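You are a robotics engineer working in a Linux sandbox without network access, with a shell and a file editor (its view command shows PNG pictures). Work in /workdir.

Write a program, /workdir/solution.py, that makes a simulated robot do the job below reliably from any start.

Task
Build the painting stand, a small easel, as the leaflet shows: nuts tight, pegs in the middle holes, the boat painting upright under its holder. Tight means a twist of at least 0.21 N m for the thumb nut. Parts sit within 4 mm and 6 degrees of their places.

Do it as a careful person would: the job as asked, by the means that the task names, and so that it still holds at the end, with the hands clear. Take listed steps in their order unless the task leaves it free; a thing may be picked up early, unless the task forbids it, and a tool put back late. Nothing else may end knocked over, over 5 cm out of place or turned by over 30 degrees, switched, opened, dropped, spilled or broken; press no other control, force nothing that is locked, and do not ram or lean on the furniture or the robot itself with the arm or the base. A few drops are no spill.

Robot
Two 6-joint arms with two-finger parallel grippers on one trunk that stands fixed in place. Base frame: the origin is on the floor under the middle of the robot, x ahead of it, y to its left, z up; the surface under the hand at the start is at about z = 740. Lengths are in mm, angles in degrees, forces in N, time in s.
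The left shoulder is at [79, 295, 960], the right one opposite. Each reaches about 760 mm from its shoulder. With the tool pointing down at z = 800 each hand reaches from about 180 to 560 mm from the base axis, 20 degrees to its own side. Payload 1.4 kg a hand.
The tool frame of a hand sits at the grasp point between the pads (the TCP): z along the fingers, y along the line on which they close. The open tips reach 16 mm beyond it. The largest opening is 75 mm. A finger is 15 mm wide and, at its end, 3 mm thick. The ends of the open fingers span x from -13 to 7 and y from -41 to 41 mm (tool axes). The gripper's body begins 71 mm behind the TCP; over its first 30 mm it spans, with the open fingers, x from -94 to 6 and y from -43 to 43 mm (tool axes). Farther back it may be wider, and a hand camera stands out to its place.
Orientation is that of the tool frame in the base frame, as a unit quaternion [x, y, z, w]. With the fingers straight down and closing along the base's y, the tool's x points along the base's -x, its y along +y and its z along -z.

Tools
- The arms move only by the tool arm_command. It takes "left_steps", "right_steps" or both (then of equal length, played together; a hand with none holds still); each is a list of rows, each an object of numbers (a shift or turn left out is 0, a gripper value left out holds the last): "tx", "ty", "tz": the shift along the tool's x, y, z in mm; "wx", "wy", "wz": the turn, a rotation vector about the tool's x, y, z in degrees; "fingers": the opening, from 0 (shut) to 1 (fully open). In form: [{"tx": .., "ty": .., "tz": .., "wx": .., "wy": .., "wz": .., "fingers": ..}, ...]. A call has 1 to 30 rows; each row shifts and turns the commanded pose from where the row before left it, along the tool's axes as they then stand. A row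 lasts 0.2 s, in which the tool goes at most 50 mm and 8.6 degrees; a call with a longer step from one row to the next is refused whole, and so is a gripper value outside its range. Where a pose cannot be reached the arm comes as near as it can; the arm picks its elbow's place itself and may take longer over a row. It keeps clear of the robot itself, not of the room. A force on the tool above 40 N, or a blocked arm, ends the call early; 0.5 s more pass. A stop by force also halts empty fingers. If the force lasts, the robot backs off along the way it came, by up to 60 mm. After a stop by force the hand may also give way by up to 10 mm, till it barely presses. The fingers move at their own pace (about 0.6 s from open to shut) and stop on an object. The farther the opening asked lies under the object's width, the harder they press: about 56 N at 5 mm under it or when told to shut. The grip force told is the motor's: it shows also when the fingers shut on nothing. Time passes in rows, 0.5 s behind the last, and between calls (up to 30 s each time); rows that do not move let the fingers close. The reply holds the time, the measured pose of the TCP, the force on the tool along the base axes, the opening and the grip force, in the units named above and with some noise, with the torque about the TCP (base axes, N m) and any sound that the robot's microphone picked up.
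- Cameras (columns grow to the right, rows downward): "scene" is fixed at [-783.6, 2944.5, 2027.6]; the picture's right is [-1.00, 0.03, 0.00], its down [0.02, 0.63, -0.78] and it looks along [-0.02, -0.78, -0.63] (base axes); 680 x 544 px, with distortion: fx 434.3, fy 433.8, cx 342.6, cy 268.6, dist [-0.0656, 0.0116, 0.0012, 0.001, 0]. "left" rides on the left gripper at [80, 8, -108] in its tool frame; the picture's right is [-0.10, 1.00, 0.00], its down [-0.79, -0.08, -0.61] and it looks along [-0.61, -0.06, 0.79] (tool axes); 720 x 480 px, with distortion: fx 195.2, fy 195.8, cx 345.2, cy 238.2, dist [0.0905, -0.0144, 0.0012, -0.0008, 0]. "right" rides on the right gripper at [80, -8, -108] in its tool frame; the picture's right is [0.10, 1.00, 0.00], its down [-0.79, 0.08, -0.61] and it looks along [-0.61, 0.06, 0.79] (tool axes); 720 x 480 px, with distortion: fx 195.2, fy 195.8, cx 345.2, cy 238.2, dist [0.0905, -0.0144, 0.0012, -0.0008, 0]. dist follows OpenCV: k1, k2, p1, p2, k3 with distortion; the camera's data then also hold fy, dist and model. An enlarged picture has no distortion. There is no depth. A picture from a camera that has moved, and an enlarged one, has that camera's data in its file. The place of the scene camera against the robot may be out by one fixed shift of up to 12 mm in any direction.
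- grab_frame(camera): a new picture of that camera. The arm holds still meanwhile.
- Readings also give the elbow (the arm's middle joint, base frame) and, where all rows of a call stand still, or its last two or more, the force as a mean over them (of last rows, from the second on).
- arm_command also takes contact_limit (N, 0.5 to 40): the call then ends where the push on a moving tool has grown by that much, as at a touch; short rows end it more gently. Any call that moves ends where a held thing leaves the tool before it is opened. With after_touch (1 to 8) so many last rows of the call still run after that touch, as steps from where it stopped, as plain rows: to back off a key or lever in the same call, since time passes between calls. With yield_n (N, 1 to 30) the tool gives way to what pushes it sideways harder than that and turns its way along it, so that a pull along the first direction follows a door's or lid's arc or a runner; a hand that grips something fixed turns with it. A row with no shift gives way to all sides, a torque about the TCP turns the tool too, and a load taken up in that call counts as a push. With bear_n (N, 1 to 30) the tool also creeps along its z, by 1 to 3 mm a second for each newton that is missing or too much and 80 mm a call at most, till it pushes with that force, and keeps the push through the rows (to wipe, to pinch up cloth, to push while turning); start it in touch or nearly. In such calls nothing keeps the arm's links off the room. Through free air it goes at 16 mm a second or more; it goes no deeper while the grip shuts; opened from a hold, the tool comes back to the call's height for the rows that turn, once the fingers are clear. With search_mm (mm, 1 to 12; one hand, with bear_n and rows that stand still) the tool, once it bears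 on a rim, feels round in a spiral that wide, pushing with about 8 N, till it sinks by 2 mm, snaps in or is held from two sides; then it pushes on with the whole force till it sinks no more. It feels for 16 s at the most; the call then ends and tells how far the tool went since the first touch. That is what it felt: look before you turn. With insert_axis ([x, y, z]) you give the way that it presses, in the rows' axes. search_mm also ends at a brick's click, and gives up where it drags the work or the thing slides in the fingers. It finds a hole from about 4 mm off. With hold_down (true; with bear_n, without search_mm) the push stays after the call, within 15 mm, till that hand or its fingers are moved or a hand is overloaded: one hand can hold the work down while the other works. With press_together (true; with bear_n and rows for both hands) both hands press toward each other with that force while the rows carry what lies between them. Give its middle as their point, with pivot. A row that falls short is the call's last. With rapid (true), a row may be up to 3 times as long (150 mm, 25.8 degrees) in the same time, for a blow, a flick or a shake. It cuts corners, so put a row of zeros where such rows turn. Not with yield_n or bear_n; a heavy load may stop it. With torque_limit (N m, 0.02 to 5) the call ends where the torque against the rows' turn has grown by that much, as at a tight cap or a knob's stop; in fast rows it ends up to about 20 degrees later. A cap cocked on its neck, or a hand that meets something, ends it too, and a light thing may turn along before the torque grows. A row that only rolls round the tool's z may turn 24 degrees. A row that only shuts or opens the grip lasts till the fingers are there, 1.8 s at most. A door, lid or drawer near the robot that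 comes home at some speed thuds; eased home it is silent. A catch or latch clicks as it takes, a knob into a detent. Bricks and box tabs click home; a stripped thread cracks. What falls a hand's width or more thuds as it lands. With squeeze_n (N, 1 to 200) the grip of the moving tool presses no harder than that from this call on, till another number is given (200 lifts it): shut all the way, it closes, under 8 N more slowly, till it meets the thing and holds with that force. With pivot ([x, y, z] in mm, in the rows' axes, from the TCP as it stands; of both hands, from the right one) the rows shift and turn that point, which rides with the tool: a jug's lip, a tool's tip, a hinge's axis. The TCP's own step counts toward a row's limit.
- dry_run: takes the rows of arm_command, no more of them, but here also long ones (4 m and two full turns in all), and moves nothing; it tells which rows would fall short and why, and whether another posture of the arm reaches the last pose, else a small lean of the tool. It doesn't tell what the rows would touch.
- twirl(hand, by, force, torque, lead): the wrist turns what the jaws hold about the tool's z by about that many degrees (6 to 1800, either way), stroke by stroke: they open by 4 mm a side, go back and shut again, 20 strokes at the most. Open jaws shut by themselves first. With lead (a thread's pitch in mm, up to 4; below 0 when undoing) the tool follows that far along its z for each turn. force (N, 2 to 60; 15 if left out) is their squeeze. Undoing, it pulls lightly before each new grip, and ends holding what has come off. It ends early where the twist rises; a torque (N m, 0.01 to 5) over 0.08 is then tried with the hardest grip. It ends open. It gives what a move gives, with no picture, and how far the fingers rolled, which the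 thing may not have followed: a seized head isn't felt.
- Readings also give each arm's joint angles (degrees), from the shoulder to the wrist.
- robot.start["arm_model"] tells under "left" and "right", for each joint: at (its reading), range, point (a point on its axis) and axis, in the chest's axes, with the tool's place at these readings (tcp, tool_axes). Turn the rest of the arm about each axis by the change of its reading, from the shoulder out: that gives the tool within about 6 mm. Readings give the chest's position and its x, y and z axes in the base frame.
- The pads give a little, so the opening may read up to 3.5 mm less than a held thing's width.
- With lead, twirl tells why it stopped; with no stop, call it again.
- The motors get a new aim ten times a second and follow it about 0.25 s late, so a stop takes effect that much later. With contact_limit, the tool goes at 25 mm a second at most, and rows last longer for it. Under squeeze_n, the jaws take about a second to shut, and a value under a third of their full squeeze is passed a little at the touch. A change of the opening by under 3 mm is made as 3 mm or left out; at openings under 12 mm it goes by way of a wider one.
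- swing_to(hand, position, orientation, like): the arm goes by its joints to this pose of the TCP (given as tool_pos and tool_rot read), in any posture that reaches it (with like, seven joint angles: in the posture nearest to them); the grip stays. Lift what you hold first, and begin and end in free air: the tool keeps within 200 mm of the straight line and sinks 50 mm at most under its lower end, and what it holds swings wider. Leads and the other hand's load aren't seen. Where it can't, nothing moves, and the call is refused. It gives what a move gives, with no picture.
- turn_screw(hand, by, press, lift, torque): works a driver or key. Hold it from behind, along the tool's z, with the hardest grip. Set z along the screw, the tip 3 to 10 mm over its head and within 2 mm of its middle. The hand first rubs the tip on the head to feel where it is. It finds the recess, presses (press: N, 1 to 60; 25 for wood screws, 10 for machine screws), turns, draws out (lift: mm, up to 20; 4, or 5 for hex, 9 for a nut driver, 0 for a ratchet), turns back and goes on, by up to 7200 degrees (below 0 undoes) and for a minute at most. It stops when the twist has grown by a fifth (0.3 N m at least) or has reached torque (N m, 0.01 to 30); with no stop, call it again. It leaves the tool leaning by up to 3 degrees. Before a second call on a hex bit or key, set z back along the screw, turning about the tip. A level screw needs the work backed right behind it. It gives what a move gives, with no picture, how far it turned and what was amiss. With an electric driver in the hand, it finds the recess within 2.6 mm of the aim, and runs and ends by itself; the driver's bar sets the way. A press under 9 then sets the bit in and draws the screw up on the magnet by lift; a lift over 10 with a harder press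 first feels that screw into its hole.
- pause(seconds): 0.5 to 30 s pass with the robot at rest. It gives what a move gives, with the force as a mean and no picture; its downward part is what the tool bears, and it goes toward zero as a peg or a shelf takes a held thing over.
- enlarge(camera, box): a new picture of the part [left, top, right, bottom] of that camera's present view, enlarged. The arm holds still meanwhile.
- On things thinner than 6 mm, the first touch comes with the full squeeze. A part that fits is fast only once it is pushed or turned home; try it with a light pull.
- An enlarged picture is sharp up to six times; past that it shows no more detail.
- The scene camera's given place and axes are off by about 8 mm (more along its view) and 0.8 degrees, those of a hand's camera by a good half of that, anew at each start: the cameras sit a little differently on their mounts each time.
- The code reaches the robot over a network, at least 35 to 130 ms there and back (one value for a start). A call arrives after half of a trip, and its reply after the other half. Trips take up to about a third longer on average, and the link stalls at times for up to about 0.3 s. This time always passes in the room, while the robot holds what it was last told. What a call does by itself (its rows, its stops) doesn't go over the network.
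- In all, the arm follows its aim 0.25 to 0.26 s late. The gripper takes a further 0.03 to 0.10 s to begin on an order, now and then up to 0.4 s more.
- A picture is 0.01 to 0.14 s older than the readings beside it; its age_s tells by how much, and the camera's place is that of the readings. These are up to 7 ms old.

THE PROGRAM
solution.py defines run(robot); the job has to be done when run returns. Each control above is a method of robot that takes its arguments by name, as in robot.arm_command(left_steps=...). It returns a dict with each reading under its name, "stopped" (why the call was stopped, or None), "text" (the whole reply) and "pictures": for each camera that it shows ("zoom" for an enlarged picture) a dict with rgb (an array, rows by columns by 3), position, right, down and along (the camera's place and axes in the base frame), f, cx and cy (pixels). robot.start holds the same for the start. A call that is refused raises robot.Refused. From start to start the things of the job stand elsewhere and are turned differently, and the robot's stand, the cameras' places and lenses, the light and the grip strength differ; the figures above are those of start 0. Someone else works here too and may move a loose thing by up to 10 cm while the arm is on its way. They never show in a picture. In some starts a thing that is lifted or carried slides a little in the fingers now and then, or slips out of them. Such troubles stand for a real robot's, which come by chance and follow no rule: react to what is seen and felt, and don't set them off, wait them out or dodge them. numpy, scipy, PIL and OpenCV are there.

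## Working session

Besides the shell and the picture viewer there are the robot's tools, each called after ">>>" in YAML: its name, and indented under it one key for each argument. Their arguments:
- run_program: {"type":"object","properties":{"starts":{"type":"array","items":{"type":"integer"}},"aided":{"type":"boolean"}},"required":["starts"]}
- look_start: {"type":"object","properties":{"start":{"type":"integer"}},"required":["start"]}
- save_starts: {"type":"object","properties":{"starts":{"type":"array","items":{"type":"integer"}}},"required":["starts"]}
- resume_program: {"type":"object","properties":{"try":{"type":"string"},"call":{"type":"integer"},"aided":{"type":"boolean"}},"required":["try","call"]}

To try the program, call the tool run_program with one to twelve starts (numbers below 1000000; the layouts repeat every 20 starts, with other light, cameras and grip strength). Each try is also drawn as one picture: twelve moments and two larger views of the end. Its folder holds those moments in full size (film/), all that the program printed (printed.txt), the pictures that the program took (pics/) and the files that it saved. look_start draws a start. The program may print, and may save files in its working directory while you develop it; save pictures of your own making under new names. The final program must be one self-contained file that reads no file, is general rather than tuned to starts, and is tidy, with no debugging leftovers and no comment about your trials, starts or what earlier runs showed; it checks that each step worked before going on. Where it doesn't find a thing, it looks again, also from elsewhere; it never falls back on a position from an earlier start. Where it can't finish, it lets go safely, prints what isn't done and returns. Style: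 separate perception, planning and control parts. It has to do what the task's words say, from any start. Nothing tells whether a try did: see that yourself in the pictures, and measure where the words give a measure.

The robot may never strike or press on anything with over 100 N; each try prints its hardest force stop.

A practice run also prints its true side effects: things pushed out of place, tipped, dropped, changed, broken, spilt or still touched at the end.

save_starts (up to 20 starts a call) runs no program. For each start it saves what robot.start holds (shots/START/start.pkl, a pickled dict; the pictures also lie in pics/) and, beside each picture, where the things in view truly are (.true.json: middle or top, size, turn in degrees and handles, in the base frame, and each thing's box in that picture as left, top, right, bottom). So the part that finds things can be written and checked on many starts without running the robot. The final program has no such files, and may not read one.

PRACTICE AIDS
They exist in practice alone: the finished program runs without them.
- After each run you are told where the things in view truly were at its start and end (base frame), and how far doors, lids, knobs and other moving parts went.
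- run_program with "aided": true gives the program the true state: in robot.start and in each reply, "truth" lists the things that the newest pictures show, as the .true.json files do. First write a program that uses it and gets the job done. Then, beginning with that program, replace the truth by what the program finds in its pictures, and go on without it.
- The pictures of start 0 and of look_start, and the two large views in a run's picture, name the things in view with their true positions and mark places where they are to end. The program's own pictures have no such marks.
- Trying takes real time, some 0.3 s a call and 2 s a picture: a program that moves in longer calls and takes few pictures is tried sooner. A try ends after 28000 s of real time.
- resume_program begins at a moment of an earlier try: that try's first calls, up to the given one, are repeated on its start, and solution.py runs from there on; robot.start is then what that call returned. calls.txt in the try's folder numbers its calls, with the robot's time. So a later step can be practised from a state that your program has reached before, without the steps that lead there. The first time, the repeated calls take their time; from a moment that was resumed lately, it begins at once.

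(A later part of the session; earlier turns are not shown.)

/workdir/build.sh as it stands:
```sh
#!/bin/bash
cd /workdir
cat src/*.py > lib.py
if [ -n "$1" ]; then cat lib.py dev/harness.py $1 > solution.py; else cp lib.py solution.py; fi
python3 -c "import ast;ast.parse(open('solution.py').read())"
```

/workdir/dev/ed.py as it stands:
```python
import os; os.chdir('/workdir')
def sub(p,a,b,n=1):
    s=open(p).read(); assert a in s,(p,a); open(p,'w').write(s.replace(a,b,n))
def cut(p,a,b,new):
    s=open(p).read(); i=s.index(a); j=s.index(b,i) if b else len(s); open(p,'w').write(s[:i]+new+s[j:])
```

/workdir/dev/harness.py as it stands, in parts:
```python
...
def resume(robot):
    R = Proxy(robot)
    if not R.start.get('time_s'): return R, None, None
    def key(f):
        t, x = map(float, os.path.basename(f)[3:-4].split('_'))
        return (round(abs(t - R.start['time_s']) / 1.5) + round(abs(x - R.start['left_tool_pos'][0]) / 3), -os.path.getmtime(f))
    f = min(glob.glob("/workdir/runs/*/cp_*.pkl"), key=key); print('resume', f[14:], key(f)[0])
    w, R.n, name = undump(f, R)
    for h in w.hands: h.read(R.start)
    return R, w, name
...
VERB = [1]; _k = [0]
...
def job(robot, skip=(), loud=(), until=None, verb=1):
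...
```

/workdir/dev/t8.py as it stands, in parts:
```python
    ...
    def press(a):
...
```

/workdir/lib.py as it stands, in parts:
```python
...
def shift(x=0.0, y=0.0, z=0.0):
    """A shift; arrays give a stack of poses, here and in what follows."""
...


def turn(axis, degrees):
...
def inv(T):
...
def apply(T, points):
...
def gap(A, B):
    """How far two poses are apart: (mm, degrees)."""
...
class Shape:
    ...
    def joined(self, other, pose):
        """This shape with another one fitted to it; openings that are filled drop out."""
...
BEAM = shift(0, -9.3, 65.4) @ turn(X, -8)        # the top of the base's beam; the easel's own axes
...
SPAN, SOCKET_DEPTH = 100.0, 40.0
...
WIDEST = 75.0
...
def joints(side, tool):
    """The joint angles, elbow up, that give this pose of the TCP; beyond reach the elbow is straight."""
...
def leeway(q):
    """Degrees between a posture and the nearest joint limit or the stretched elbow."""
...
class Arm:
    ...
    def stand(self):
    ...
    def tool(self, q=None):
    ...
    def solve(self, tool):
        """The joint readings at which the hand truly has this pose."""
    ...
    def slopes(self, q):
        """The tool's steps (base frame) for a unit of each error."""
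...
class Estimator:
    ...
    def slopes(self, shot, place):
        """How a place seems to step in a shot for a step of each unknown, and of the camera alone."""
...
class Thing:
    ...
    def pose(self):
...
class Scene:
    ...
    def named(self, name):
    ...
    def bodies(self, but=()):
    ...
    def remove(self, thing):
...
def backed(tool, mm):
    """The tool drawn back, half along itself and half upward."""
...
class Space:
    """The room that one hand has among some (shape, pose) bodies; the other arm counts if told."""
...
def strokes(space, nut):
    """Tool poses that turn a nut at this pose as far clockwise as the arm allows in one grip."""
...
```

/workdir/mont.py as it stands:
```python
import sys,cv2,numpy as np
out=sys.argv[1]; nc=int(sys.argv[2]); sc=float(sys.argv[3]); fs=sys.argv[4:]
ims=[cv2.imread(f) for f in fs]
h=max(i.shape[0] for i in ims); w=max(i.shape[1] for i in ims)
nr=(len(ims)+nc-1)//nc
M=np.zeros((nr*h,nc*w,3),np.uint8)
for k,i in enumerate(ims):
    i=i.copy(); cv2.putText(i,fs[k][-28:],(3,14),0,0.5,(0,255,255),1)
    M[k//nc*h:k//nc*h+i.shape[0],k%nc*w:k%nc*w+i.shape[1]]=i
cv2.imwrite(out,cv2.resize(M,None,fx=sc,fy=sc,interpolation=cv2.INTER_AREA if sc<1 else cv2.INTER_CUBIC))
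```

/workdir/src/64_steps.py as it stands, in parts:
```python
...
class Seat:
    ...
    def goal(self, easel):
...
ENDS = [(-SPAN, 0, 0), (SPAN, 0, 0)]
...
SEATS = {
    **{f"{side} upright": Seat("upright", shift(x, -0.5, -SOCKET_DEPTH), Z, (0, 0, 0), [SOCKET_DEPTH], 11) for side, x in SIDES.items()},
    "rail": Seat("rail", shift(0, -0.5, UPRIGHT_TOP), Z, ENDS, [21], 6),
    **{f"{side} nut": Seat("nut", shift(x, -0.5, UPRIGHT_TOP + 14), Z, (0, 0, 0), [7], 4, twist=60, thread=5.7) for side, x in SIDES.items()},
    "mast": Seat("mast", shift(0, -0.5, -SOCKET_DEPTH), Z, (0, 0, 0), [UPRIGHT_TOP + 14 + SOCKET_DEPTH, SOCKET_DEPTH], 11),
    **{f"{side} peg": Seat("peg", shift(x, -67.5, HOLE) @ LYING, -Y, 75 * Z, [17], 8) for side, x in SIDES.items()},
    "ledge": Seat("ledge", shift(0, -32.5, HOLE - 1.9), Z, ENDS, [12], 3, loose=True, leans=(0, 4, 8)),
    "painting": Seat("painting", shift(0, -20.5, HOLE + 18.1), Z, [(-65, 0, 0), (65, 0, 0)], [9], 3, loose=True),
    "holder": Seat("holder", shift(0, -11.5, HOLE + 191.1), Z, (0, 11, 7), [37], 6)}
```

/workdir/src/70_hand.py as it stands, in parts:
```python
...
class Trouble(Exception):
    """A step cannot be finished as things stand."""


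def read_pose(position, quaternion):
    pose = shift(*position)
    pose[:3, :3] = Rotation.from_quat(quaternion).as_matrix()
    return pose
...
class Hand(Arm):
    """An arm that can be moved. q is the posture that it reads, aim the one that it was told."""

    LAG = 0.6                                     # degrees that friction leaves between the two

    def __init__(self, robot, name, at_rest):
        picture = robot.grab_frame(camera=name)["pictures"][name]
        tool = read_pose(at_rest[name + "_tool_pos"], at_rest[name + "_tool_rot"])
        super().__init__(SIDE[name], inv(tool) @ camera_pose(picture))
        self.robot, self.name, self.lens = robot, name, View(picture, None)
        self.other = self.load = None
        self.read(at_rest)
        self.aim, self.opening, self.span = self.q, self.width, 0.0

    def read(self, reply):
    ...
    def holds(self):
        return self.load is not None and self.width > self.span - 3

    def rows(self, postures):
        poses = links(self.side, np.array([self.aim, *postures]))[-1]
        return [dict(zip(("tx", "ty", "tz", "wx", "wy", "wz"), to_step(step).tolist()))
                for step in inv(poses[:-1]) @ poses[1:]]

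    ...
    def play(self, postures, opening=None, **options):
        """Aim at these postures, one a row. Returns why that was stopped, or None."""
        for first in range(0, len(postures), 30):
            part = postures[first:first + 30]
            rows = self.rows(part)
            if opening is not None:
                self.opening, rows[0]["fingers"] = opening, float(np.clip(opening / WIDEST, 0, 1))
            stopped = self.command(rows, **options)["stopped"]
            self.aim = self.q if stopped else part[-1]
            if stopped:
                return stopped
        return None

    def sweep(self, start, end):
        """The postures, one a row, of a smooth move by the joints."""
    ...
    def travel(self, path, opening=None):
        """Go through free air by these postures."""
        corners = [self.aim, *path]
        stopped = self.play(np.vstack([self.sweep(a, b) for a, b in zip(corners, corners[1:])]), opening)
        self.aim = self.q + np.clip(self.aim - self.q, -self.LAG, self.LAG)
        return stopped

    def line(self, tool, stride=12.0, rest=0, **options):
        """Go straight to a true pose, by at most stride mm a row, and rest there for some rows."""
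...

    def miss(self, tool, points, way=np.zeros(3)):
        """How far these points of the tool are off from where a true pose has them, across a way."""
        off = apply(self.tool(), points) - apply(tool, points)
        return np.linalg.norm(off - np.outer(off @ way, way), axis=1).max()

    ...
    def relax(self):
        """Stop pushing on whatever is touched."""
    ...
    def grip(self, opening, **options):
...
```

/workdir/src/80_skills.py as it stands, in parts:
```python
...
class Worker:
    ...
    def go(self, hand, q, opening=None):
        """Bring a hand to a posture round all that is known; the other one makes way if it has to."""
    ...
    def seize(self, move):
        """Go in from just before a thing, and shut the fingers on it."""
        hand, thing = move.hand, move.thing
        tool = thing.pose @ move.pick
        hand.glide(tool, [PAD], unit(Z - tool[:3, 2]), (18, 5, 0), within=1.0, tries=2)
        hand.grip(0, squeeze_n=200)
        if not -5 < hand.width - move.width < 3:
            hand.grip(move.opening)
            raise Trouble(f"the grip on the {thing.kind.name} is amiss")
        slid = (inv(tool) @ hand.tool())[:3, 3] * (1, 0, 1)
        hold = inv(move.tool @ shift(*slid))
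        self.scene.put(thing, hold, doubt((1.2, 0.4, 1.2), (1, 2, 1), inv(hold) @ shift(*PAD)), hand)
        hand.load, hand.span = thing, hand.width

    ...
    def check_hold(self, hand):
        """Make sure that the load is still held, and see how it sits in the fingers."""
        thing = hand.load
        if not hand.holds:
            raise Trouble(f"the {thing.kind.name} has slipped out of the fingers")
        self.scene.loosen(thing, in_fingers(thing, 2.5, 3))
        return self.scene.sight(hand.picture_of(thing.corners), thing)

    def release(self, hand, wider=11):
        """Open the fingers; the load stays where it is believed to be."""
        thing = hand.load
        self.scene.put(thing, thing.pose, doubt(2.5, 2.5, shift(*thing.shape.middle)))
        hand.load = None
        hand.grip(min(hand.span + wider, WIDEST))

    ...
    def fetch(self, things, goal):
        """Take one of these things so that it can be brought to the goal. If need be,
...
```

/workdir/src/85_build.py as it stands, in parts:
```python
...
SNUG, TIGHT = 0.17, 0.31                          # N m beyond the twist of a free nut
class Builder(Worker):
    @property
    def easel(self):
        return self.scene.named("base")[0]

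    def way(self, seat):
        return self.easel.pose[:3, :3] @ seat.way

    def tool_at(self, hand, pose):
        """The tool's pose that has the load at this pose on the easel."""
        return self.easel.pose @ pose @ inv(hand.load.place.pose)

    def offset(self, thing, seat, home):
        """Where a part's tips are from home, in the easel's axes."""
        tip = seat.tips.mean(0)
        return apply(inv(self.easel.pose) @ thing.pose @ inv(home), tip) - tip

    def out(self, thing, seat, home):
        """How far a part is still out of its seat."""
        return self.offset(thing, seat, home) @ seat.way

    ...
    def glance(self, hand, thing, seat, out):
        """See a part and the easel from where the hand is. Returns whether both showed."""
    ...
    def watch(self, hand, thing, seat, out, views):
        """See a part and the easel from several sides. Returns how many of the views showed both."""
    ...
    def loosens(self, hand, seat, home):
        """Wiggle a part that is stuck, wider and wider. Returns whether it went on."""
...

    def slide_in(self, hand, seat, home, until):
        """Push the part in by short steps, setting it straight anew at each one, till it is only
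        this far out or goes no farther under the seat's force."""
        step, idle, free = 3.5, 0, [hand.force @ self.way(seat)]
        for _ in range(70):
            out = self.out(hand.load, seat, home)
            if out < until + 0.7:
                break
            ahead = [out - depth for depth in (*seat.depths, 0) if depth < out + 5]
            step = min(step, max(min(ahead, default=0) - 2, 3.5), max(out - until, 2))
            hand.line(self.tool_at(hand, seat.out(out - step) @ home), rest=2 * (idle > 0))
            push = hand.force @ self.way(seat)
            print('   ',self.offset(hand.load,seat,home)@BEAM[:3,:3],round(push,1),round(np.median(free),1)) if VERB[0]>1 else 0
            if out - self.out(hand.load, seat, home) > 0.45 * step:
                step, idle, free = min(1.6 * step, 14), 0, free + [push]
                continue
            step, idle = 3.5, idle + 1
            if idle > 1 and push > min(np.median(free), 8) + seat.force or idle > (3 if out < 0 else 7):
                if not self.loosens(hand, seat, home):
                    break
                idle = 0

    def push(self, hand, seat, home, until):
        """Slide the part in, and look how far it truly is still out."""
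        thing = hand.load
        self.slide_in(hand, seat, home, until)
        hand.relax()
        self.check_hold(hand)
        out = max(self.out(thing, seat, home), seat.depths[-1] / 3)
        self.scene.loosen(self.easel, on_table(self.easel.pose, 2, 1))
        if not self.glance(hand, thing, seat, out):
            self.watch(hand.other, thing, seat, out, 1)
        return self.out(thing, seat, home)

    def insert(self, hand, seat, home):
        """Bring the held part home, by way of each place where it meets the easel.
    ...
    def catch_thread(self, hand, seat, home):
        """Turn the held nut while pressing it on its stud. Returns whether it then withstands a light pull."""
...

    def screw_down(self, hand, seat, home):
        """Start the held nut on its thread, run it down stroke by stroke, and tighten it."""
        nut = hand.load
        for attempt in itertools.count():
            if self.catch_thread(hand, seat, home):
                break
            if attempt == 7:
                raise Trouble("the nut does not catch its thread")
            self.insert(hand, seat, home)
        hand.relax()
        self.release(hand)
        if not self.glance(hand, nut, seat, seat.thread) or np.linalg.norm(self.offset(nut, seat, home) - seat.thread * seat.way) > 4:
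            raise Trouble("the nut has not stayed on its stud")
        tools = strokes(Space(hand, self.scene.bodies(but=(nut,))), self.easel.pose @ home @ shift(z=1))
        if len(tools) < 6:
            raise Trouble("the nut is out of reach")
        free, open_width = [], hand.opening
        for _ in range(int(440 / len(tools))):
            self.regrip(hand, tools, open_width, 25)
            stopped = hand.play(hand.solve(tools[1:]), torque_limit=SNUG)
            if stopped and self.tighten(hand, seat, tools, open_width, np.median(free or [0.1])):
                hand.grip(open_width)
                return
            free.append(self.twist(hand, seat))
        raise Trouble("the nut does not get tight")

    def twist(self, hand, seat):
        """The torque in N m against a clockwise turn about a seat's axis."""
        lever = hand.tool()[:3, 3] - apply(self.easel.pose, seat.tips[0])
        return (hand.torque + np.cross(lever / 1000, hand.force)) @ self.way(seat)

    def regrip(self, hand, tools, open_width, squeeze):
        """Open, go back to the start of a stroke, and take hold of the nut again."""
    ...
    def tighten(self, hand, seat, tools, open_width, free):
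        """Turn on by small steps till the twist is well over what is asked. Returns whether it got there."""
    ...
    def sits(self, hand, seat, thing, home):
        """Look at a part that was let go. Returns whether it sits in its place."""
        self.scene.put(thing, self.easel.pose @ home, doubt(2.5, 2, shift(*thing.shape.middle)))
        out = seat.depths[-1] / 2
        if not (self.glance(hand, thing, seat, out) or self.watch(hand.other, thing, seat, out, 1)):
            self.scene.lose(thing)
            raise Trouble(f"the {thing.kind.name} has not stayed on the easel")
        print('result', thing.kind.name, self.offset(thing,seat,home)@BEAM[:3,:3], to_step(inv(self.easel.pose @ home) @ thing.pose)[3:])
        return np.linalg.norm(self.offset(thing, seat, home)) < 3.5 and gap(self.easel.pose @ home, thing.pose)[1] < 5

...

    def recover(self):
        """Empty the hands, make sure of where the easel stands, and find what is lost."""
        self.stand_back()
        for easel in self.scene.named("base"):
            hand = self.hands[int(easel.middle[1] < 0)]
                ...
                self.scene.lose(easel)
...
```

```bash
cd /workdir && cat > dev/e1.py <<'E'
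exec(open('dev/ed.py').read())
sub('src/70_hand.py','''    """A step cannot be finished as things stand."""
''','''    """A step cannot be finished as things stand."""


class Slipped(Trouble):
    """The load has left the fingers."""
''')
sub('src/70_hand.py','''    LAG = 0.6                                     # degrees that friction leaves between the two
''','''    LAG = 0.6                                     # degrees that friction leaves between the two
    STIFFNESS = np.repeat((1.4, 0.175), 3)        # N m for a degree between the two
''')
sub('src/70_hand.py','''    def rows(self, postures):''','''    @property
    def lag(self):
        """The part of the aim's lead that only overcomes friction."""
        return np.clip(self.aim - self.q, -self.LAG, self.LAG)

    def lean(self, force, point):
        """The lead at which the soft joints exert just this force, through this point."""
        screws = self.slopes(self.q)[:, :6].T
        speeds = screws[:, :3] + np.cross(np.radians(screws[:, 3:]), point)
        return np.degrees(speeds @ force) / 1000 / self.STIFFNESS

    def rows(self, postures):''')
sub('src/70_hand.py','''            self.aim = self.q if stopped else part[-1]
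            if stopped:
''','''            self.aim = self.q if stopped else part[-1]
            if stopped and self.load and "left the tool" in stopped:
                self.span = np.inf
                raise Slipped(f"the {self.load.kind.name} has slipped out of the fingers")
            if stopped:
''')
sub('src/70_hand.py','self.aim = self.q + np.clip(self.aim - self.q, -self.LAG, self.LAG)','self.aim = self.q + self.lag')
sub('src/70_hand.py','''    def miss(self''','''    def press(self, tool, lead):
        """Aim beyond a true pose near by, by this lead of the joints."""
        aim = self.solve(tool) + lead
        if leeway(aim) < 0:
            raise Trouble(f"the {self.name} hand cannot reach there")
        self.play([*self.sweep(self.aim, aim), aim])

    def miss(self''')
sub('src/80_skills.py','''            raise Trouble(f"the {thing.kind.name} has slipped out of the fingers")''','''            raise Slipped(f"the {thing.kind.name} has slipped out of the fingers")''')
cut('src/85_build.py','    def slide_in(','    def push(','''    def slide_in(self, hand, seat, home, until):
        """Push the part in by short steps, setting it straight anew at each one, till it is only
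        this far out or goes no farther under the seat's force."""
        step, force, lag = 3.5, 0, hand.lag
        for _ in range(70):
            out = self.out(hand.load, seat, home)
            if out < until + 0.7:
                break
            ahead = [out - depth for depth in (*seat.depths, 0) if depth < out + 5]
            step = min(step, max(min(ahead, default=0) - 2, 3), max(out - until, 2))
            tip = apply(self.easel.pose @ seat.out(out), seat.tips.mean(0))
            hand.press(self.tool_at(hand, seat.out(out - step) @ home), lag + hand.lean(-force * self.way(seat), tip))
            print('   ',self.offset(hand.load,seat,home)@BEAM[:3,:3],force,hand.force@self.easel.pose[:3,:3]@BEAM[:3,:3]) if VERB[0]>1 else 0
            if out - self.out(hand.load, seat, home) > 0.4 * step + 0.3:
                step, force, lag = min(1.6 * step, 14), max(force - 1, 0), lag if force else hand.lag
            elif force < seat.force:
                step, force = 2, min(force + 2, seat.force)
            elif not self.loosens(hand, seat, home):
                break

''')
cut('src/85_build.py','    def screw_down(','    def twist(','''    def screw_down(self, hand, seat, home):
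        """Start the held nut on its thread, run it down stroke by stroke, and tighten it.
        Returns False if it did not stay on its stud."""
        nut = hand.load
        for attempt in itertools.count():
            if self.catch_thread(hand, seat, home):
                break
            if attempt == 7:
                raise Trouble("the nut does not catch its thread")
            self.insert(hand, seat, home)
        hand.relax()
        self.release(hand)
        seen = self.glance(hand, nut, seat, seat.thread) or self.watch(hand.other, nut, seat, seat.thread, 1)
        if not seen or np.linalg.norm(self.offset(nut, seat, home) - seat.thread * seat.way) > 6:
            return False
        tools = strokes(Space(hand, self.scene.bodies(but=(nut,))), self.easel.pose @ home @ shift(z=1))
        if len(tools) < 6:
            raise Trouble("the nut is out of reach")
        free, open_width = [], hand.opening
        for _ in range(int(440 / len(tools))):
            self.regrip(hand, tools, open_width, 25)
            stopped = hand.play(hand.solve(tools[1:]), torque_limit=SNUG)
            if stopped and self.tighten(hand, seat, tools, open_width, np.median(free or [0.1])):
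                hand.grip(open_width)
                return True
            free.append(self.twist(hand, seat))
        raise Trouble("the nut does not get tight")

''')
cut('src/85_build.py','        return np.linalg.norm(self.offset(thing, seat, home)) < 3.5 and','    def recover(','''        return (abs(self.out(thing, seat, home)) < 3 and gap(self.easel.pose @ home, thing.pose)[1] < 5
                and np.linalg.norm(self.offset(thing, seat, home)) < (3.5 if seat.loose else 7))

    def bring_home(self, move, seat, home):
        """Put the held part in, let it go and look at it. Returns whether the step is done."""
        hand, thing, tight = move.hand, move.thing, False
        try:
            self.check_hold(hand)
            self.insert(hand, seat, home)
            move.pick = move.tool = inv(thing.place.pose)
            tight = seat.twist and self.screw_down(hand, seat, home)
        except Slipped as slip:
            print("Trouble:", slip)
        if hand.load:
            self.release(hand)
        hand.line(backed(hand.tool(), 45))
        sits = self.sits(hand, seat, thing, seat.pose if seat.loose else home)
        return tight if seat.twist else sits

    def fit(self, seat):
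        """Bring a part to its seat and see that it sits there; from then on it is one with the easel."""
        move = self.fetch(self.scene.named(seat.kind.name), seat.goal(self.easel.pose))
        home = inv(self.easel.pose) @ move.pose @ turn(Z, seat.twist)
        self.go(move.hand, move.hand.solve(self.tool_at(move.hand, shift(*seat.entry) @ home)))
        for attempt in itertools.count():
            if self.bring_home(move, seat, home):
                break
            if attempt == 4:
                raise Trouble(f"the {seat.kind.name} does not sit in its place")
            self.seize(move)
        self.scene.remove(move.thing)
        self.easel.shape = self.easel.shape.joined(move.thing.shape, seat.pose if seat.loose else home)

''')
sub('src/80_skills.py','hand.grip(min(hand.span + wider, WIDEST))','hand.grip(min(hand.span + wider, WIDEST))')
sub('src/70_hand.py','''        return self.load is not None and self.width > self.span - 3''','''        return self.load is not None and not self.slipped and self.width > self.span - 3''')
sub('src/70_hand.py','''                self.span = np.inf
''','''                self.slipped = True
''')
sub('src/70_hand.py','self.aim, self.opening, self.span = self.q, self.width, 0.0','self.aim, self.opening, self.span, self.slipped = self.q, self.width, 0.0, False')
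sub('src/80_skills.py','hand.load, hand.span = thing, hand.width','hand.load, hand.span, hand.slipped = thing, hand.width, False')
sub('src/64_steps.py','[SOCKET_DEPTH], 11)','[SOCKET_DEPTH], 6)')
sub('src/64_steps.py','Z, ENDS, [21], 6)','Z, ENDS, [21], 5)')
sub('src/64_steps.py','SOCKET_DEPTH], 11),','SOCKET_DEPTH], 6),')
sub('src/64_steps.py','[17], 8)','[17], 4)')
sub('src/64_steps.py','ENDS, [12], 3,','ENDS, [12], 1,')
sub('src/64_steps.py','[9], 3,','[9], 1,')
sub('src/64_steps.py','[37], 6)','[37], 4)')
sub('dev/harness.py','''    for h in w.hands: h.read(R.start)''','''    for h in w.hands: h.read(R.start); h.slipped = False''')
E
python3 dev/e1.py && cat > dev/t10.py <<'E'
def run(robot): job(robot, loud=list(SEATS), until='right upright')
E
./build.sh dev/t10.py; grep -n CP runs/032_start3/printed.txt
```

```text
2:CP survey call=30 t=47
19:CP base call=69 t=107
78:CP left upright call=142 t=238
```

>>> resume_program:
  try: "032_start3"
  call: 69

```text
start 3: the program ran to its end; ended at 249 s after 90 calls; force stops 0; side effects: none; picture: runs/033_start3/film.png
truly, at the start (base frame, mm): easel base middle [413.0, 52.0, 775.0], turned -91.0 degrees; easel upright middle [325.0, 309.0, 749.0], turned -5.0 degrees; ledge peg middle [446.0, -153.0, 758.0], turned -121.0 degrees; easel upright middle [392.0, 344.0, 749.0], turned -5.0 degrees; ledge peg middle [414.0, -205.0, 758.0], turned -121.0 degrees; easel mast middle [242.0, 322.0, 746.0], turned -5.0 degrees; cross rail middle [464.0, 332.0, 747.0], turned -100.0 degrees; canvas ledge middle [556.0, 336.0, 755.0], turned -88.0 degrees; canvas holder middle [328.0, -379.0, 751.0], turned -25.0 degrees; boat painting middle [564.0, -225.0, 836.0], turned -88.0 degrees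; thumb nut middle [277.0, -128.0, 747.0], turned 91.0 degrees; thumb nut middle [486.0, -305.0, 747.0], turned 173.0 degrees; peg rest middle [426.0, -176.0, 749.0], turned -121.0 degrees; slotted rest middle [564.0, -225.0, 755.0], turned -88.0 degrees
truly, at the end (base frame, mm): easel base middle [374.0, 77.0, 775.0], turned -97.0 degrees; easel upright middle [362.0, -22.0, 871.0], turned 83.0 degrees; ledge peg middle [446.0, -153.0, 758.0], turned -121.0 degrees; easel upright middle [387.0, 176.0, 871.0], turned 83.0 degrees; ledge peg middle [414.0, -205.0, 758.0], turned -121.0 degrees; easel mast middle [242.0, 322.0, 746.0], turned -5.0 degrees; cross rail middle [464.0, 332.0, 747.0], turned -100.0 degrees; canvas ledge middle [556.0, 336.0, 755.0], turned -88.0 degrees; canvas holder middle [328.0, -379.0, 751.0], turned -25.0 degrees; boat painting middle [564.0, -225.0, 836.0], turned -88.0 degrees; thumb nut middle [277.0, -128.0, 747.0], turned 91.0 degrees; thumb nut middle [486.0, -305.0, 747.0], turned 173.0 degrees; peg rest middle [426.0, -176.0, 749.0], turned -121.0 degrees; slotted rest middle [564.0, -225.0, 755.0], turned -88.0 degrees
 upright* 0.62/173 [-0.4  1.5  0.3  0.2 -0.5  0.5] x8 
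    [-0.3  0.2 40.1] 0 [-0.5  1.1  0.7]
    [-1.1  0.1 37.7] 0 [-0.8 -2.4 -0.8]
    [-0.6  0.7 37.1] 0 [-1.3 -1.5  2.1]
    [-1.3 -0.  34. ] 2 [0.4 1.1 1. ]
    [-1.   0.1 30.5] 1 [0.8 1.2 1. ]
    [-0.7  0.3 26.3] 0 [ 0.1 -0.3  0.8]
    [-1.   0.5 18.9] 0 [-0.2  0.4  0.4]
    [-0.8  1.6  6.7] 0 [ 0.9  2.4 -2.5]
    [-0.1  1.7  5. ] 0 [-1.  -0.1  1.8]
    [-0.6  1.3  3.7] 2 [0.5 1.1 1.2]
    [-0.5  1.4  2.4] 1 [0.6 1.  2. ]
    [-0.6  0.8  1.7] 3 [-0.8  2.   1.1]
    [-1.4 -0.4 -0.8] 5 [1.5 5.6 0.7]
    [-1.   0.2 -0.8] 4 [-1.5 -3.   8.5]
    [-1.7 -0.3 -1.4] 6 [-1.8 -0.7  8.7]
  s8 l upright* 0.43/77 [ 0.9  0.1  0.   0.6 -0.2  0. ] x2 
  s9 l base 0.80/127 [-1.4 -0.7  0.9  0.4 -0.1  0.2] upright* 0.49/73 [ 0.1 -0.   0.1 -0.4  0.  -0. ] x1 
  pushed 0.5
  s10 l base 0.65/163 [ 0.4 -0.4 -0.5  0.  -0.3 -0.7] upright 0.52/88 [ 0.6  1.3  0.1 -1.   0.1  0.1] x1 
result upright [ 0.2 -0.8  1.1] [-0.4  0.2  0.7]
CP left upright call=114 t=178
[114] take upright left m=9.5 last=True at [321. 317. 761.] z=[  0.  -0. -10.] w=24.0 skew=0
  s11 l upright 0.85/189 [-0.1  0.1  1.  -0.1 -0.   0.1] x0 
  s12 l upright* 0.69/152 [ 0.2 -0.5 -1.1 -0.5 -0.2  0.1] x0 
  width 23.0
  s13 l upright* 0.58/150 [ 0.1  0.3 -1.9  0.1 -0.1  0. ] x1 
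  s14 l base 0.78/23 [-1.9  1.3  1.  -0.5 -0.1 -0.2] upright* 0.57/129 [ 0.   0.2 -0.1  0.   0.  -0.1] x1 
  s15 r base 0.54/479 [ 1.7 -0.2 -0.7 -0.   0.2  0.7] upright* 0.62/195 [ 1.1 -1.3  0.1 -0.3 -0.4  1. ] x5 
  s16 r base 0.38/582 [-0.7  0.6 -0.   0.1 -0.3 -0.3] upright* 0.67/81 [-1.1 -0.7  0.   0.5  0.1  0. ] x5 
    [ 0.   0.  41.4] 0 [ 0.  -0.5  0.9]
    [-0.7 -0.5 38. ] 2 [-0.1  0.9  0.6]
    [-0.3 -0.1 37.5] 1 [-1.  -0.3  1.4]
    [-0.3 -0.1 36.9] 3 [ 0.1 -0.5  3. ]
    [-1.2 -1.5 30.3] 5 [1.3 1.1 2.4]
    [-1.3 -1.9 22.3] 4 [-0.2  1.3  2.4]
    [-0.7 -1.5 12.4] 3 [0.1 0.2 1.7]
    [-1.   0.3 10.5] 2 [ 0.9 -2.4  4.9]
    [-0.5 -1.6  6.3] 4 [0.3 0.8 1.9]
    [-0.6 -1.7  0.2] 3 [-0.9  0.2  4.7]
    [-0.1 -0.5  0.6] 2 [-2.   0.7 -1.2]
    [-0.8 -0.1 -0. ] 4 [ 0.3 -1.2  5.8]
    [-0.9 -0.7 -0.6] 6 [-5.9 -3.8  8.6]
  s17 l upright* 0.55/138 [-0.3  0.1 -0.1 -0.5  0.   0. ] x0 
  s18 l base 0.57/186 [-1.1 -1.2  0.9 -0.6 -0.  -0.3] upright* 0.54/119 [ 0.   0.3 -0.   0.1  0.1 -0. ] x2 
  pushed -0.0
  s19 l base 0.87/21 [ 0.4 -1.1  0.  -0.1 -0.1 -0. ] upright 0.53/193 [ 1.  -1.   0.9 -1.5  0.1  0.2] x1 
result upright [ 0.2 -2.9  1.1] [-1.5  0.2  0.1]
CP right upright call=159 t=249
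```

```bash
cd /workdir && cat > dev/t10.py <<'E'
def run(robot):
    import sys, contextlib
    buf = open('log.txt', 'w')
    try:
        with contextlib.redirect_stdout(buf): job(robot, loud=list(SEATS))
    finally:
        buf.close()
        print(''.join(l[:110].rstrip()+'\n' for l in open('log.txt') if l.startswith(('Trouble', 'NOT', 'BUILT', 'result'))))
E
./build.sh dev/t10.py
```

```text
(no output)
```

>>> resume_program:
  try: "033_start3"
  call: 159

```text
start 3: the program ran to its end; ended at 2843 s after 1775 calls; force stops 0; side effects: none; picture: runs/034_start3/film.png
truly, at the start (base frame, mm): easel base middle [413.0, 52.0, 775.0], turned -91.0 degrees; easel upright middle [325.0, 309.0, 749.0], turned -5.0 degrees; ledge peg middle [446.0, -153.0, 758.0], turned -121.0 degrees; easel upright middle [392.0, 344.0, 749.0], turned -5.0 degrees; ledge peg middle [414.0, -205.0, 758.0], turned -121.0 degrees; easel mast middle [242.0, 322.0, 746.0], turned -5.0 degrees; cross rail middle [464.0, 332.0, 747.0], turned -100.0 degrees; canvas ledge middle [556.0, 336.0, 755.0], turned -88.0 degrees; canvas holder middle [328.0, -379.0, 751.0], turned -25.0 degrees; boat painting middle [564.0, -225.0, 836.0], turned -88.0 degrees; thumb nut middle [277.0, -128.0, 747.0], turned 91.0 degrees; thumb nut middle [486.0, -305.0, 747.0], turned 173.0 degrees; peg rest middle [426.0, -176.0, 749.0], turned -121.0 degrees; slotted rest middle [564.0, -225.0, 755.0], turned -88.0 degrees
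truly, at the end (base frame, mm): easel base middle [376.0, 77.0, 775.0], turned -97.0 degrees; easel upright middle [364.0, -21.0, 872.0], turned 83.0 degrees; ledge peg middle [446.0, -153.0, 758.0], turned -121.0 degrees; easel upright middle [490.0, 142.0, 781.0], turned -6.0 degrees; ledge peg middle [414.0, -205.0, 758.0], turned -121.0 degrees; easel mast middle [242.0, 322.0, 746.0], turned -5.0 degrees; cross rail middle [399.0, 74.0, 944.0], turned 78.0 degrees; canvas ledge middle [556.0, 336.0, 755.0], turned -88.0 degrees; canvas holder middle [328.0, -379.0, 751.0], turned -25.0 degrees; boat painting middle [564.0, -225.0, 836.0], turned -88.0 degrees; thumb nut middle [405.0, 419.0, 747.0], turned 147.0 degrees; thumb nut middle [486.0, -305.0, 747.0], turned 173.0 degrees; peg rest middle [426.0, -176.0, 749.0], turned -121.0 degrees; slotted rest middle [564.0, -225.0, 755.0], turned -88.0 degrees
result rail [ 0.3 -2.6 -1.9] [-0.   0.7  2.6]
Trouble: the nut and its place cannot be seen together
Trouble: the nut does not catch its thread
Trouble: the nut does not catch its thread
Trouble: the nut does not catch its thread
Trouble: the nut does not catch its thread
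NOT DONE left nut
```

```bash
cd /workdir && head -120 runs/034_start3/log.txt | cut -c1-175
```

```text
resume 033_start3/cp_248.9_329.5.pkl 0
[159] take rail left m=9.0 last=True at [458. 370. 761.] z=[ 1.  5. -9.] w=24.0 skew=0
  s1 l rail 0.62/126 [ 0.3 -0.2 -1.4 -0.   0.2  0.1] x1 
  s2 l rail* 0.57/85 [ 3.1 -0.7  1.5  0.1  2.6  1. ] x3 
  width 23.0
  s3 l rail* 0.46/83 [-0.3  0.3 -0.1  0.1 -0.4 -0.4] x1 
  s4 l base 0.68/139 [ 2.3  1.5 -1.8  0.7 -0.3 -0. ] rail* 0.48/82 [-0.   0.1  0.   0.1  0.  -0.1] x2 
  s5 r base 0.52/499 [-0.9  2.   0.4 -0.9  0.6 -0. ] rail* 0.53/122 [-2.2  1.5 -0.4 -1.7 -1.2  0.2] x10 
  s6 r base 0.42/647 [ 0.6 -0.1  1.   0.5 -0.5  0.1] rail* 0.70/99 [-0.8  2.7  0.7  0.1 -0.4 -0.1] x17 
    [ 0.2 -0.4 19.3] 0 [1.  8.  3.1]
    [-0.6 -0.1 16.2] 0 [-0.4  1.9 -0.1]
    [-0.3 -0.5 13.3] 0 [1.1 2.1 0.6]
    [-0.2 -0.8  7.7] 0 [0.8 2.5 1.3]
    [ 0.5 -0.5  5.1] 0 [-0.5  1.5  0.5]
    [ 0.2 -0.9  1.8] 2 [ 0.7 10.3  4.1]
    [ 1.1 -0.2  0.7] 1 [0.1 3.5 2.5]
    [ 1.1 -0.1  0.3] 3 [0.2 1.4 2.9]
    [ 1.   0.  -0.8] 5 [0.3 2.6 5.1]
    [ 1.3 -0.2 -0.8] 4 [ 0.1 -0.4  2.8]
    [ 1.  -0.5 -1.1] 5 [-1.1 -1.3  3.3]
  s7 l rail* 0.50/74 [-0.2 -0.3 -3.3  0.1 -2.4 -0.2] x1 
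  s8 l base 0.66/167 [-1.   0.8 -0.1  0.5 -0.1  0.2] rail* 0.50/78 [-0.1 -0.1 -0.8  0.1 -0.6  0. ] x1 
  pushed -3.5
  s9 l base 0.71/186 [-1.6  0.6 -0.   0.2 -0.5  0.2] rail 0.40/118 [-1.8 -2.3 -3.4  0.9 -0.7  2.7] x6 
result rail [ 0.3 -2.6 -1.9] [-0.   0.7  2.6]
CP rail call=199 t=322
[199] take nut left m=8.2 last=True at [ 266. -125.  761.] z=[ 0. -3. -9.] w=28.0 skew=0
  s10 l nut 0.87/104 [ 1.7 -0.3 -0.5 -0.6  0.  -0. ] x1 
  s11 l nut* 0.92/88 [-0.1 -0.9 -0.1 -0.1  0.2  0.2] x0 
  width 26.9
  s12 l nut* 0.90/88 [ 0.1  0.3  0.2  0.3 -0.3  0.2] x0 
  s13 l base 0.25/586 [-0.4  0.   0.9 -0.2 -0.  -0.3] base 0.25/589 [-0.5 -0.   0.9 -0.2 -0.  -0.3] nut* 0.88/89 [ 0.   0.2  0.2 -0.1 -0.2  0.2] x0 NO
  s14 l base 0.08/291 [ 0.6 -1.4  1.3 -0.4  0.  -0.5] base 0.09/326 [-2.8  2.  -3.2 -0.8 -1.2 -0.7] nut* 0.89/81 [ 0.1  0.  -0.1  0.  -0.2  0.1] x0 NO
  s15 r base 0.06/277 [-2.1 -0.7  1.5  0.6 -0.8  0.3] base 0.21/278 [-2.1 14.7  1.8 -1.9  3.2 -0.3] nut* 0.44/55 [ 1.1 -2.9 -0.7 -0.7 -0.2  0. ] x4 NO
  s16 r base 0.09/465 [ 3.1  1.9  2.  -0.4 -0.5 -0.4] base 0.09/452 [ 2.2 -2.4  3.8 -0.3 -1.1 -0.5] nut* 0.78/54 [-1.4 -1.  -1.4  0.4  0.  -0.3] x3 NO
  s17 r base 0.17/280 [ 1.5 -1.6 -6.  -1.1  1.1  0.1] base 0.35/259 [  3.7 -14.   -3.3  -7.7   1.2   0. ] nut* 0.63/30 [-0.1  0.2  0.7 -0.1 -0.1 -0. ] x0 NO
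  s18 r base 0.05/270 [ 1.6  1.4  0.8 -0.1 -0.4 -0. ] base 0.21/256 [ -4.3  11.  -13.4  -4.4   2.2  -0.7] nut* 0.42/55 [ 1.2 -1.3  0.2 -0.4 -0.2  0.1] x2 NO
Trouble: the nut and its place cannot be seen together
[231] put_away
  s19 l nut* 0.88/88 [-0.3 -0.1  0.2 -0.5  0.3  0.1] x0 
  s20 l nut 0.85/100 [-1.2  0.5  0.4 -0.8  0.  -0.2] x2 
  colours 0.72
  s21 l base 0.53/708 [-0.2 -1.6  0.7 -0.1 -0.2 -0.3] x0 
[245] take nut left m=8.3 last=True at [392. 424. 761.] z=[ 2. -3. -9.] w=28.0 skew=0
  s22 l nut 0.84/101 [-0.2 -0.8 -0.6  0.9  0.6  0.9] x3 
  s23 l nut* 0.90/88 [-0.9  1.6 -0.2  0.1  0.2  0.1] x0 
  width 26.9
  s24 l nut* 0.92/88 [ 0.  -0.2  0.1 -0.5  0.2  0.2] x0 
  s25 l base 0.37/610 [-0.8  1.8 -0.4  0.1  0.1  0.2] nut* 0.87/87 [ 0.   0.  -0.   0.1  0.   0.1] x1 
  s26 l base 0.23/290 [ 0.5 -1.   0.4 -0.4  0.  -0.2] base 0.23/312 [-1.3 -2.5  2.5 -0.3 -0.7 -0.6] nut* 0.91/75 [-0.1 -0.1 -0.1 -0.2  0.2  0.2] x0 NO
    [-0.1  1.2  3.8] 0 [-0.6  2.3  0.5]
    [-1.3  0.2 -1.6] 0 [1.7 2.5 2.1]
  s27 l nut* 0.91/88 [-0.1  0.2 -0.1  0.1  0.1  0.2] x0 
  s28 l base 0.29/241 [ 1.1 -2.2 -1.1  0.5  0.1 -0. ] base 0.29/233 [ 1.2 -2.1 -1.2  0.5  0.1  0. ] nut* 0.90/88 [-0.   0.  -0.  -0.   0.   0.1] x0 NO
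  s29 r base 0.10/297 [11.3 -3.9 -7.6 -0.6  0.8 -0.4] base 0.06/302 [ 7.8  0.3 -3.9 -0.  -2.1  0.3] nut* 0.42/34 [ 1.3  1.8  0.5 -0.1 -0.1 -0.2] x1 NO
  s30 r base 0.12/273 [ 2.9 10.9  6.3  0.9  1.  -0.5] base 0.17/276 [ 5.2 18.3  6.8  0.7  1.1 -3.1] nut* 0.79/9 [ 0.1  0.9 -2.9 -0.2 -0.1 -0.1] x-1 NO
  s31 r base 0.10/468 [ 0.3 -2.2 -4.2 -0.8  0.5 -0.4] base 0.10/474 [-1.8 -0.  -6.9 -1.2  0.3 -0.4] nut* 0.77/52 [-0.2 -2.9 -1.   0.1  0.2  0.2] x5 NO
  pushed -2.2
  s32 l base 0.40/532 [-0.2 -0.1 -1.3  0.1 -0.2 -0.3] nut* 0.92/38 [-0.2  0.3  0.2 -0.   0.1 -0. ] x0 
  s33 l base 0.40/573 [ 0.1 -0.1 -0.1  0.1  0.   0.1] nut* 0.90/28 [-0.   0.1 -0.   0.   0.1 -0. ] x0 
   pull -23.0 -16.5 -2.8225441918296847
  s34 l base 0.37/598 [ 0.  -0.2  0.6 -0.2  0.2  0.1] nut* 0.86/87 [-0.1 -0.1 -0.1  0.  -0.   0.1] x1 
  s35 l base 0.25/296 [ 0.6  0.5 -0.3 -0.3  0.  -0. ] base 0.23/314 [-1.   1.6 -2.6 -0.4 -0.2 -0.4] nut* 0.91/74 [-0.1  0.  -0.1 -0.2  0.1  0.1] x0 NO
    [-0.3  1.4  5.3] 0 [0.2 2.3 1.4]
    [ 0.1  1.6 -0.2] 0 [0.6 3.3 1.1]
  s36 l nut* 0.90/88 [-0.1  0.2 -0.1 -0.1 -0.1  0.1] x0 
  s37 l base 0.27/248 [ 1.5 -1.8  1.7  0.1  0.2  0.3] base 0.28/245 [ 1.9 -2.4  2.5  0.1  0.3  0.3] nut* 0.91/88 [-0.   0.1 -0.1  0.  -0.   0.1] x0 NO
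  s38 r base 0.11/306 [10.  -2.6 -6.1 -0.6  0.7 -0.3] base 0.09/304 [ -6.2 -11.6  -5.3   0.5   2.    2.4] nut* 0.39/37 [ 0.7  2.4  0.8  0.6 -0.3 -0.1] x2 NO
  s39 r base 0.06/374 [-3.2 -3.4  3.9 -0.7  1.3  0.1] base 0.09/345 [13.6  4.4 11.4 -0.1  0.5 -0. ] nut* 0.65/51 [ 0.3  1.  -1.3  0.1 -0.2 -0.1] x1 NO
  s40 r base 0.04/283 [ 1.7 -0.9  8.4 -0.2  0.5 -0.8] base 0.04/294 [3.2 2.  1.3 0.9 1.9 0. ] nut* 0.75/10 [-1.2 -0.8 -1.6 -0.2 -0.   0.2] x-1 NO
  pushed -0.7
  s41 l base 0.41/527 [ 0.4  0.5 -0.2  0.2 -0.2 -0.1] nut* 0.90/36 [-0.2 -0.2 -0.  -0.   0.   0. ] x0 
  s42 l base 0.41/561 [ 0.5 -0.1  0.   0.1  0.2  0.1] nut* 0.89/25 [-0.1  0.1 -0.  -0.   0.1 -0. ] x0 
   pull -23.2 -18.6 -1.6580771378976467
  s43 l base 0.39/602 [-0.2 -0.3  0.4 -0.2  0.1  0.2] nut* 0.87/86 [ 0.  -0.4  0.2  0.1 -0.   0.1] x1 
  s44 l base 0.25/296 [ 0.3 -0.3 -0.5 -0.5 -0.2 -0.3] base 0.23/288 [ 1.2 -0.  -0.9 -0.5  0.2 -0.1] nut* 0.90/76 [-0.  -0.1  0.  -0.2  0.2  0.1] x0 NO
    [0.5 0.2 4.5] 0 [0.8 1.5 1.1]
    [ 0.1  0.7 -0.1] 0 [ 0.5  1.3 -0.9]
  s45 l nut* 0.91/88 [-0.1  0.2 -0.1 -0.1  0.   0.1] x0 
  s46 l base 0.27/240 [ 0.5 -0.8 -1.  -0.1  0.1  0.1] base 0.26/235 [ 1.  -1.9  0.8 -0.1  0.2  0. ] nut* 0.90/88 [-0.   0.  -0.  -0.   0.   0.1] x0 NO
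  s47 r base 0.06/308 [ 6.  -0.1 -6.  -0.  -0.8  0.2] base 0.07/309 [-9.2 -6.3 -8.7  0.1  2.4  1.6] nut* 0.40/42 [-2.2  1.8  0.8  0.3  0.1  0.1] x2 NO
  s48 r base 0.09/285 [ 5.1  6.9 -0.2  0.6  0.3 -0.2] base 0.08/297 [ 5.   4.3 -0.1 -3.3 -1.1 -1.4] nut* 0.46/28 [ 0.6  2.2 -0.7 -0.4 -0.1 -0.2] x3 NO
  s49 r base 0.13/480 [ 1.8 -1.8  0.6 -0.7  0.3 -0.5] base 0.13/481 [ 3.8 -2.7  2.1 -0.7  0.8 -0.5] nut* 0.79/46 [ 1.3 -0.5 -0.5 -0.   0.2  0.2] x2 NO
  pushed -0.7
  s50 l base 0.40/541 [-0.4  0.4 -0.8  0.1 -0.3 -0.2] nut* 0.90/34 [ 0.4 -0.1 -0.  -0.  -0.  -0. ] x0 
  s51 l base 0.40/573 [ 0.4 -0.2  0.4 -0.   0.2  0.2] nut* 0.90/25 [-0. -0.  0. -0. -0. -0.] x1 
   pull -22.3 -16.8 -3.7000576474387894
  s52 l base 0.39/607 [-0.  -0.1  0.6 -0.1  0.1 -0. ] nut* 0.86/87 [ 0.1 -0.5  0.3  0.1 -0.1  0. ] x0 
  s53 l base 0.25/292 [-0.2  0.3 -0.7 -0.4 -0.1 -0. ] base 0.25/288 [ 0.9  0.3 -0.7 -0.4  0.3  0.2] nut* 0.90/80 [-0.   0.  -0.1 -0.2 -0.   0.1] x0 NO
    [ 0.6 -0.1 10.3] 0 [ 0.1  0.3 -0.3]
    [ 0.1 -2.3  4.4] 2 [-0.7 -2.2 -2.2]
    [ 0.5 -0.6 -2.4] 1 [0.4 2.7 1.1]
  s54 l nut* 0.91/88 [-0.1  0.2 -0.1 -0.1 -0.2  0.1] x0 
  s55 l base 0.29/258 [-1.6 -2.6  1.1  0.3 -0.5 -0. ] base 0.25/252 [-2.2  2.5 -5.3 -0.4  0.2 -0.3] nut* 0.91/88 [ 0.   0.  -0.   0.  -0.1  0.1] x0 NO
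  s56 r base 0.11/302 [ 9.  -3.6 -6.6 -0.6  0.7 -0. ] base 0.10/306 [ 8.3 -1.7 -6.8 -2.3 -0.4 -1. ] nut* 0.43/29 [-0.1  1.2  0.9 -0.1  0.1 -0. ] x0 NO
  s57 r base 0.12/268 [ 2.9  9.9  5.9  0.7  1.3 -0.4] base 0.14/261 [ 6.3 17.5  6.5  0.6  1.3 -2.6] nut* 0.81/9 [-0.2  0.4 -0.9 -0.1 -0.  -0. ] x-1 NO
  s58 r base 0.11/467 [-0.6 -1.5 -3.2 -0.5  0.1  0.9] base 0.12/478 [-4.5 -0.5 -7.5 -1.3  0.4 -0.9] nut* 0.77/51 [-0.6 -2.8 -0.5  0.1  0.3  0.3] x5 NO
  pushed -3.6
  s59 l base 0.40/535 [ 0.5  0.3 -1.3  0.1 -0.1 -0.1] nut* 0.88/30 [ 0.2  0.4  0.2 -0.   0.  -0.1] x0 
  s60 l base 0.41/551 [ 0.5 -0.7  0.9  0.   0.2  0.3] nut* 0.88/27 [-0.1  0.2 -0.1  0.   0.1 -0. ] x2 
   pull -22.8 -19.5 -0.8025847865311765
  s61 l base 0.39/606 [-0.7  0.   0.6 -0.2  0.  -0. ] nut* 0.86/86 [-0.  -0.2  0.   0.1 -0.   0. ] x1 
  s62 l base 0.24/293 [ 0.1 -0.7 -0.7 -0.1  0.  -0.3] base 0.24/291 [ 0.3 -0.1 -0.2 -0.4 -0.  -0.1] nut* 0.91/76 [-0.1 -0.  -0.1 -0.2  0.2  0.1] x0 NO
    [ 0.1 -0.   4.5] 0 [-0.2  3.   1. ]
    [ 0.3 -0.1  0.5] 0 [-0.1  2.3  0.8]
  s63 l nut* 0.91/88 [-0.2  0.3 -0.3  0.  -0.   0.1] x0 
  s64 l base 0.27/242 [ 0.5 -0.2 -1.8  0.   0.   0.1] base 0.26/247 [-1.   1.5 -4.3 -0.2 -0.  -0.4] nut* 0.91/88 [-0.   0.  -0.   0.  -0.   0.1] x0 NO
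  s65 r base 0.09/303 [ 9.5  1.  -7.9 -0.3 -0.8 -0.5] base 0.09/298 [ -5.9  -7.3 -16.2   1.7  -1.5   0.1] nut* 0.44/38 [ 0.2  1.8  1.5  0.2  0.  -0. ] x1 NO
  s66 r base 0.06/379 [-4.6 -1.7  2.9 -0.6  0.7  0.6] base 0.08/333 [ 9.7  7.4  9.2 -0.5 -0.1  0.5] nut* 0.64/51 [ 0.8  1.1 -1.   0.  -0.2 -0.1] x2 NO
  s67 r base 0.04/288 [-0.8 -5.8  7.2 -0.1  0.1  0.4] base 0.03/297 [-0.4 -0.   1.2 -0.9  2.7 -0.8] nut* 0.74/13 [-1.1 -0.4 -1.5 -0.3  0.1  0.1] x3 NO
  pushed -1.1
  s68 l base 0.41/539 [-0.1  0.2  0.6 -0.1  0.2  0.1] nut* 0.90/34 [ 0.  -0.1 -0.1  0.   0.   0. ] x0 
  s69 l base 0.41/576 [ 0.5 -0.  -0.4  0.  -0.  -0. ] nut* 0.88/27 [-0.1  0.1 -0.1  0.   0.1 -0. ] x0 
   pull -22.6 -15.8 -4.297989571275103
  s70 l base 0.37/604 [-0.4  0.   0.4 -0.2 -0.2 -0.1] nut* 0.88/87 [ 0.  -0.3  0.2  0.1 -0.1  0. ] x1 
  s71 l base 0.22/290 [ 0.6 -1.   1.1 -0.3 -0.1 -0.1] base 0.23/313 [-2.  -2.4  2.9 -0.1 -1.1 -0.7] nut* 0.91/76 [-0.  -0.1  0.  -0.2  0.2  0.2] x0 NO
    [-0.   0.2  7.2] 0 [0.1 3.  0.4]
    [-0.5 -0.5  3.6] 0 [1.2 3.4 1.8]
    [-0.3 -0.   0.7] 0 [-0.3  1.2 -1.5]
  s72 l nut* 0.91/88 [-0.   0.1 -0.1 -0.1  0.   0.1] x0 
```

View /workdir/runs/034_start3/film.png

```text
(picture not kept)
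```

```bash
cd /workdir/runs/034_start3 && python3 ../../mont.py ../../v/a.png 3 0.6 s4.jpg s5.jpg s6.jpg s8.jpg s9.jpg s13.jpg; sed -n '199,215p' calls.txt
```

```text
199 321.5 s pause
200 328.7 s arm_command
201 330.5 s arm_command
202 337.3 s arm_command
203 340.1 s arm_command
204 341.2 s arm_command
205 341.3 s enlarge
206 343.3 s arm_command
207 344.6 s arm_command
208 345.6 s arm_command
209 346.8 s arm_command
210 348.8 s arm_command
211 348.8 s enlarge
212 355.6 s arm_command
213 355.6 s enlarge
214 359.5 s arm_command
215 360.3 s arm_command
```

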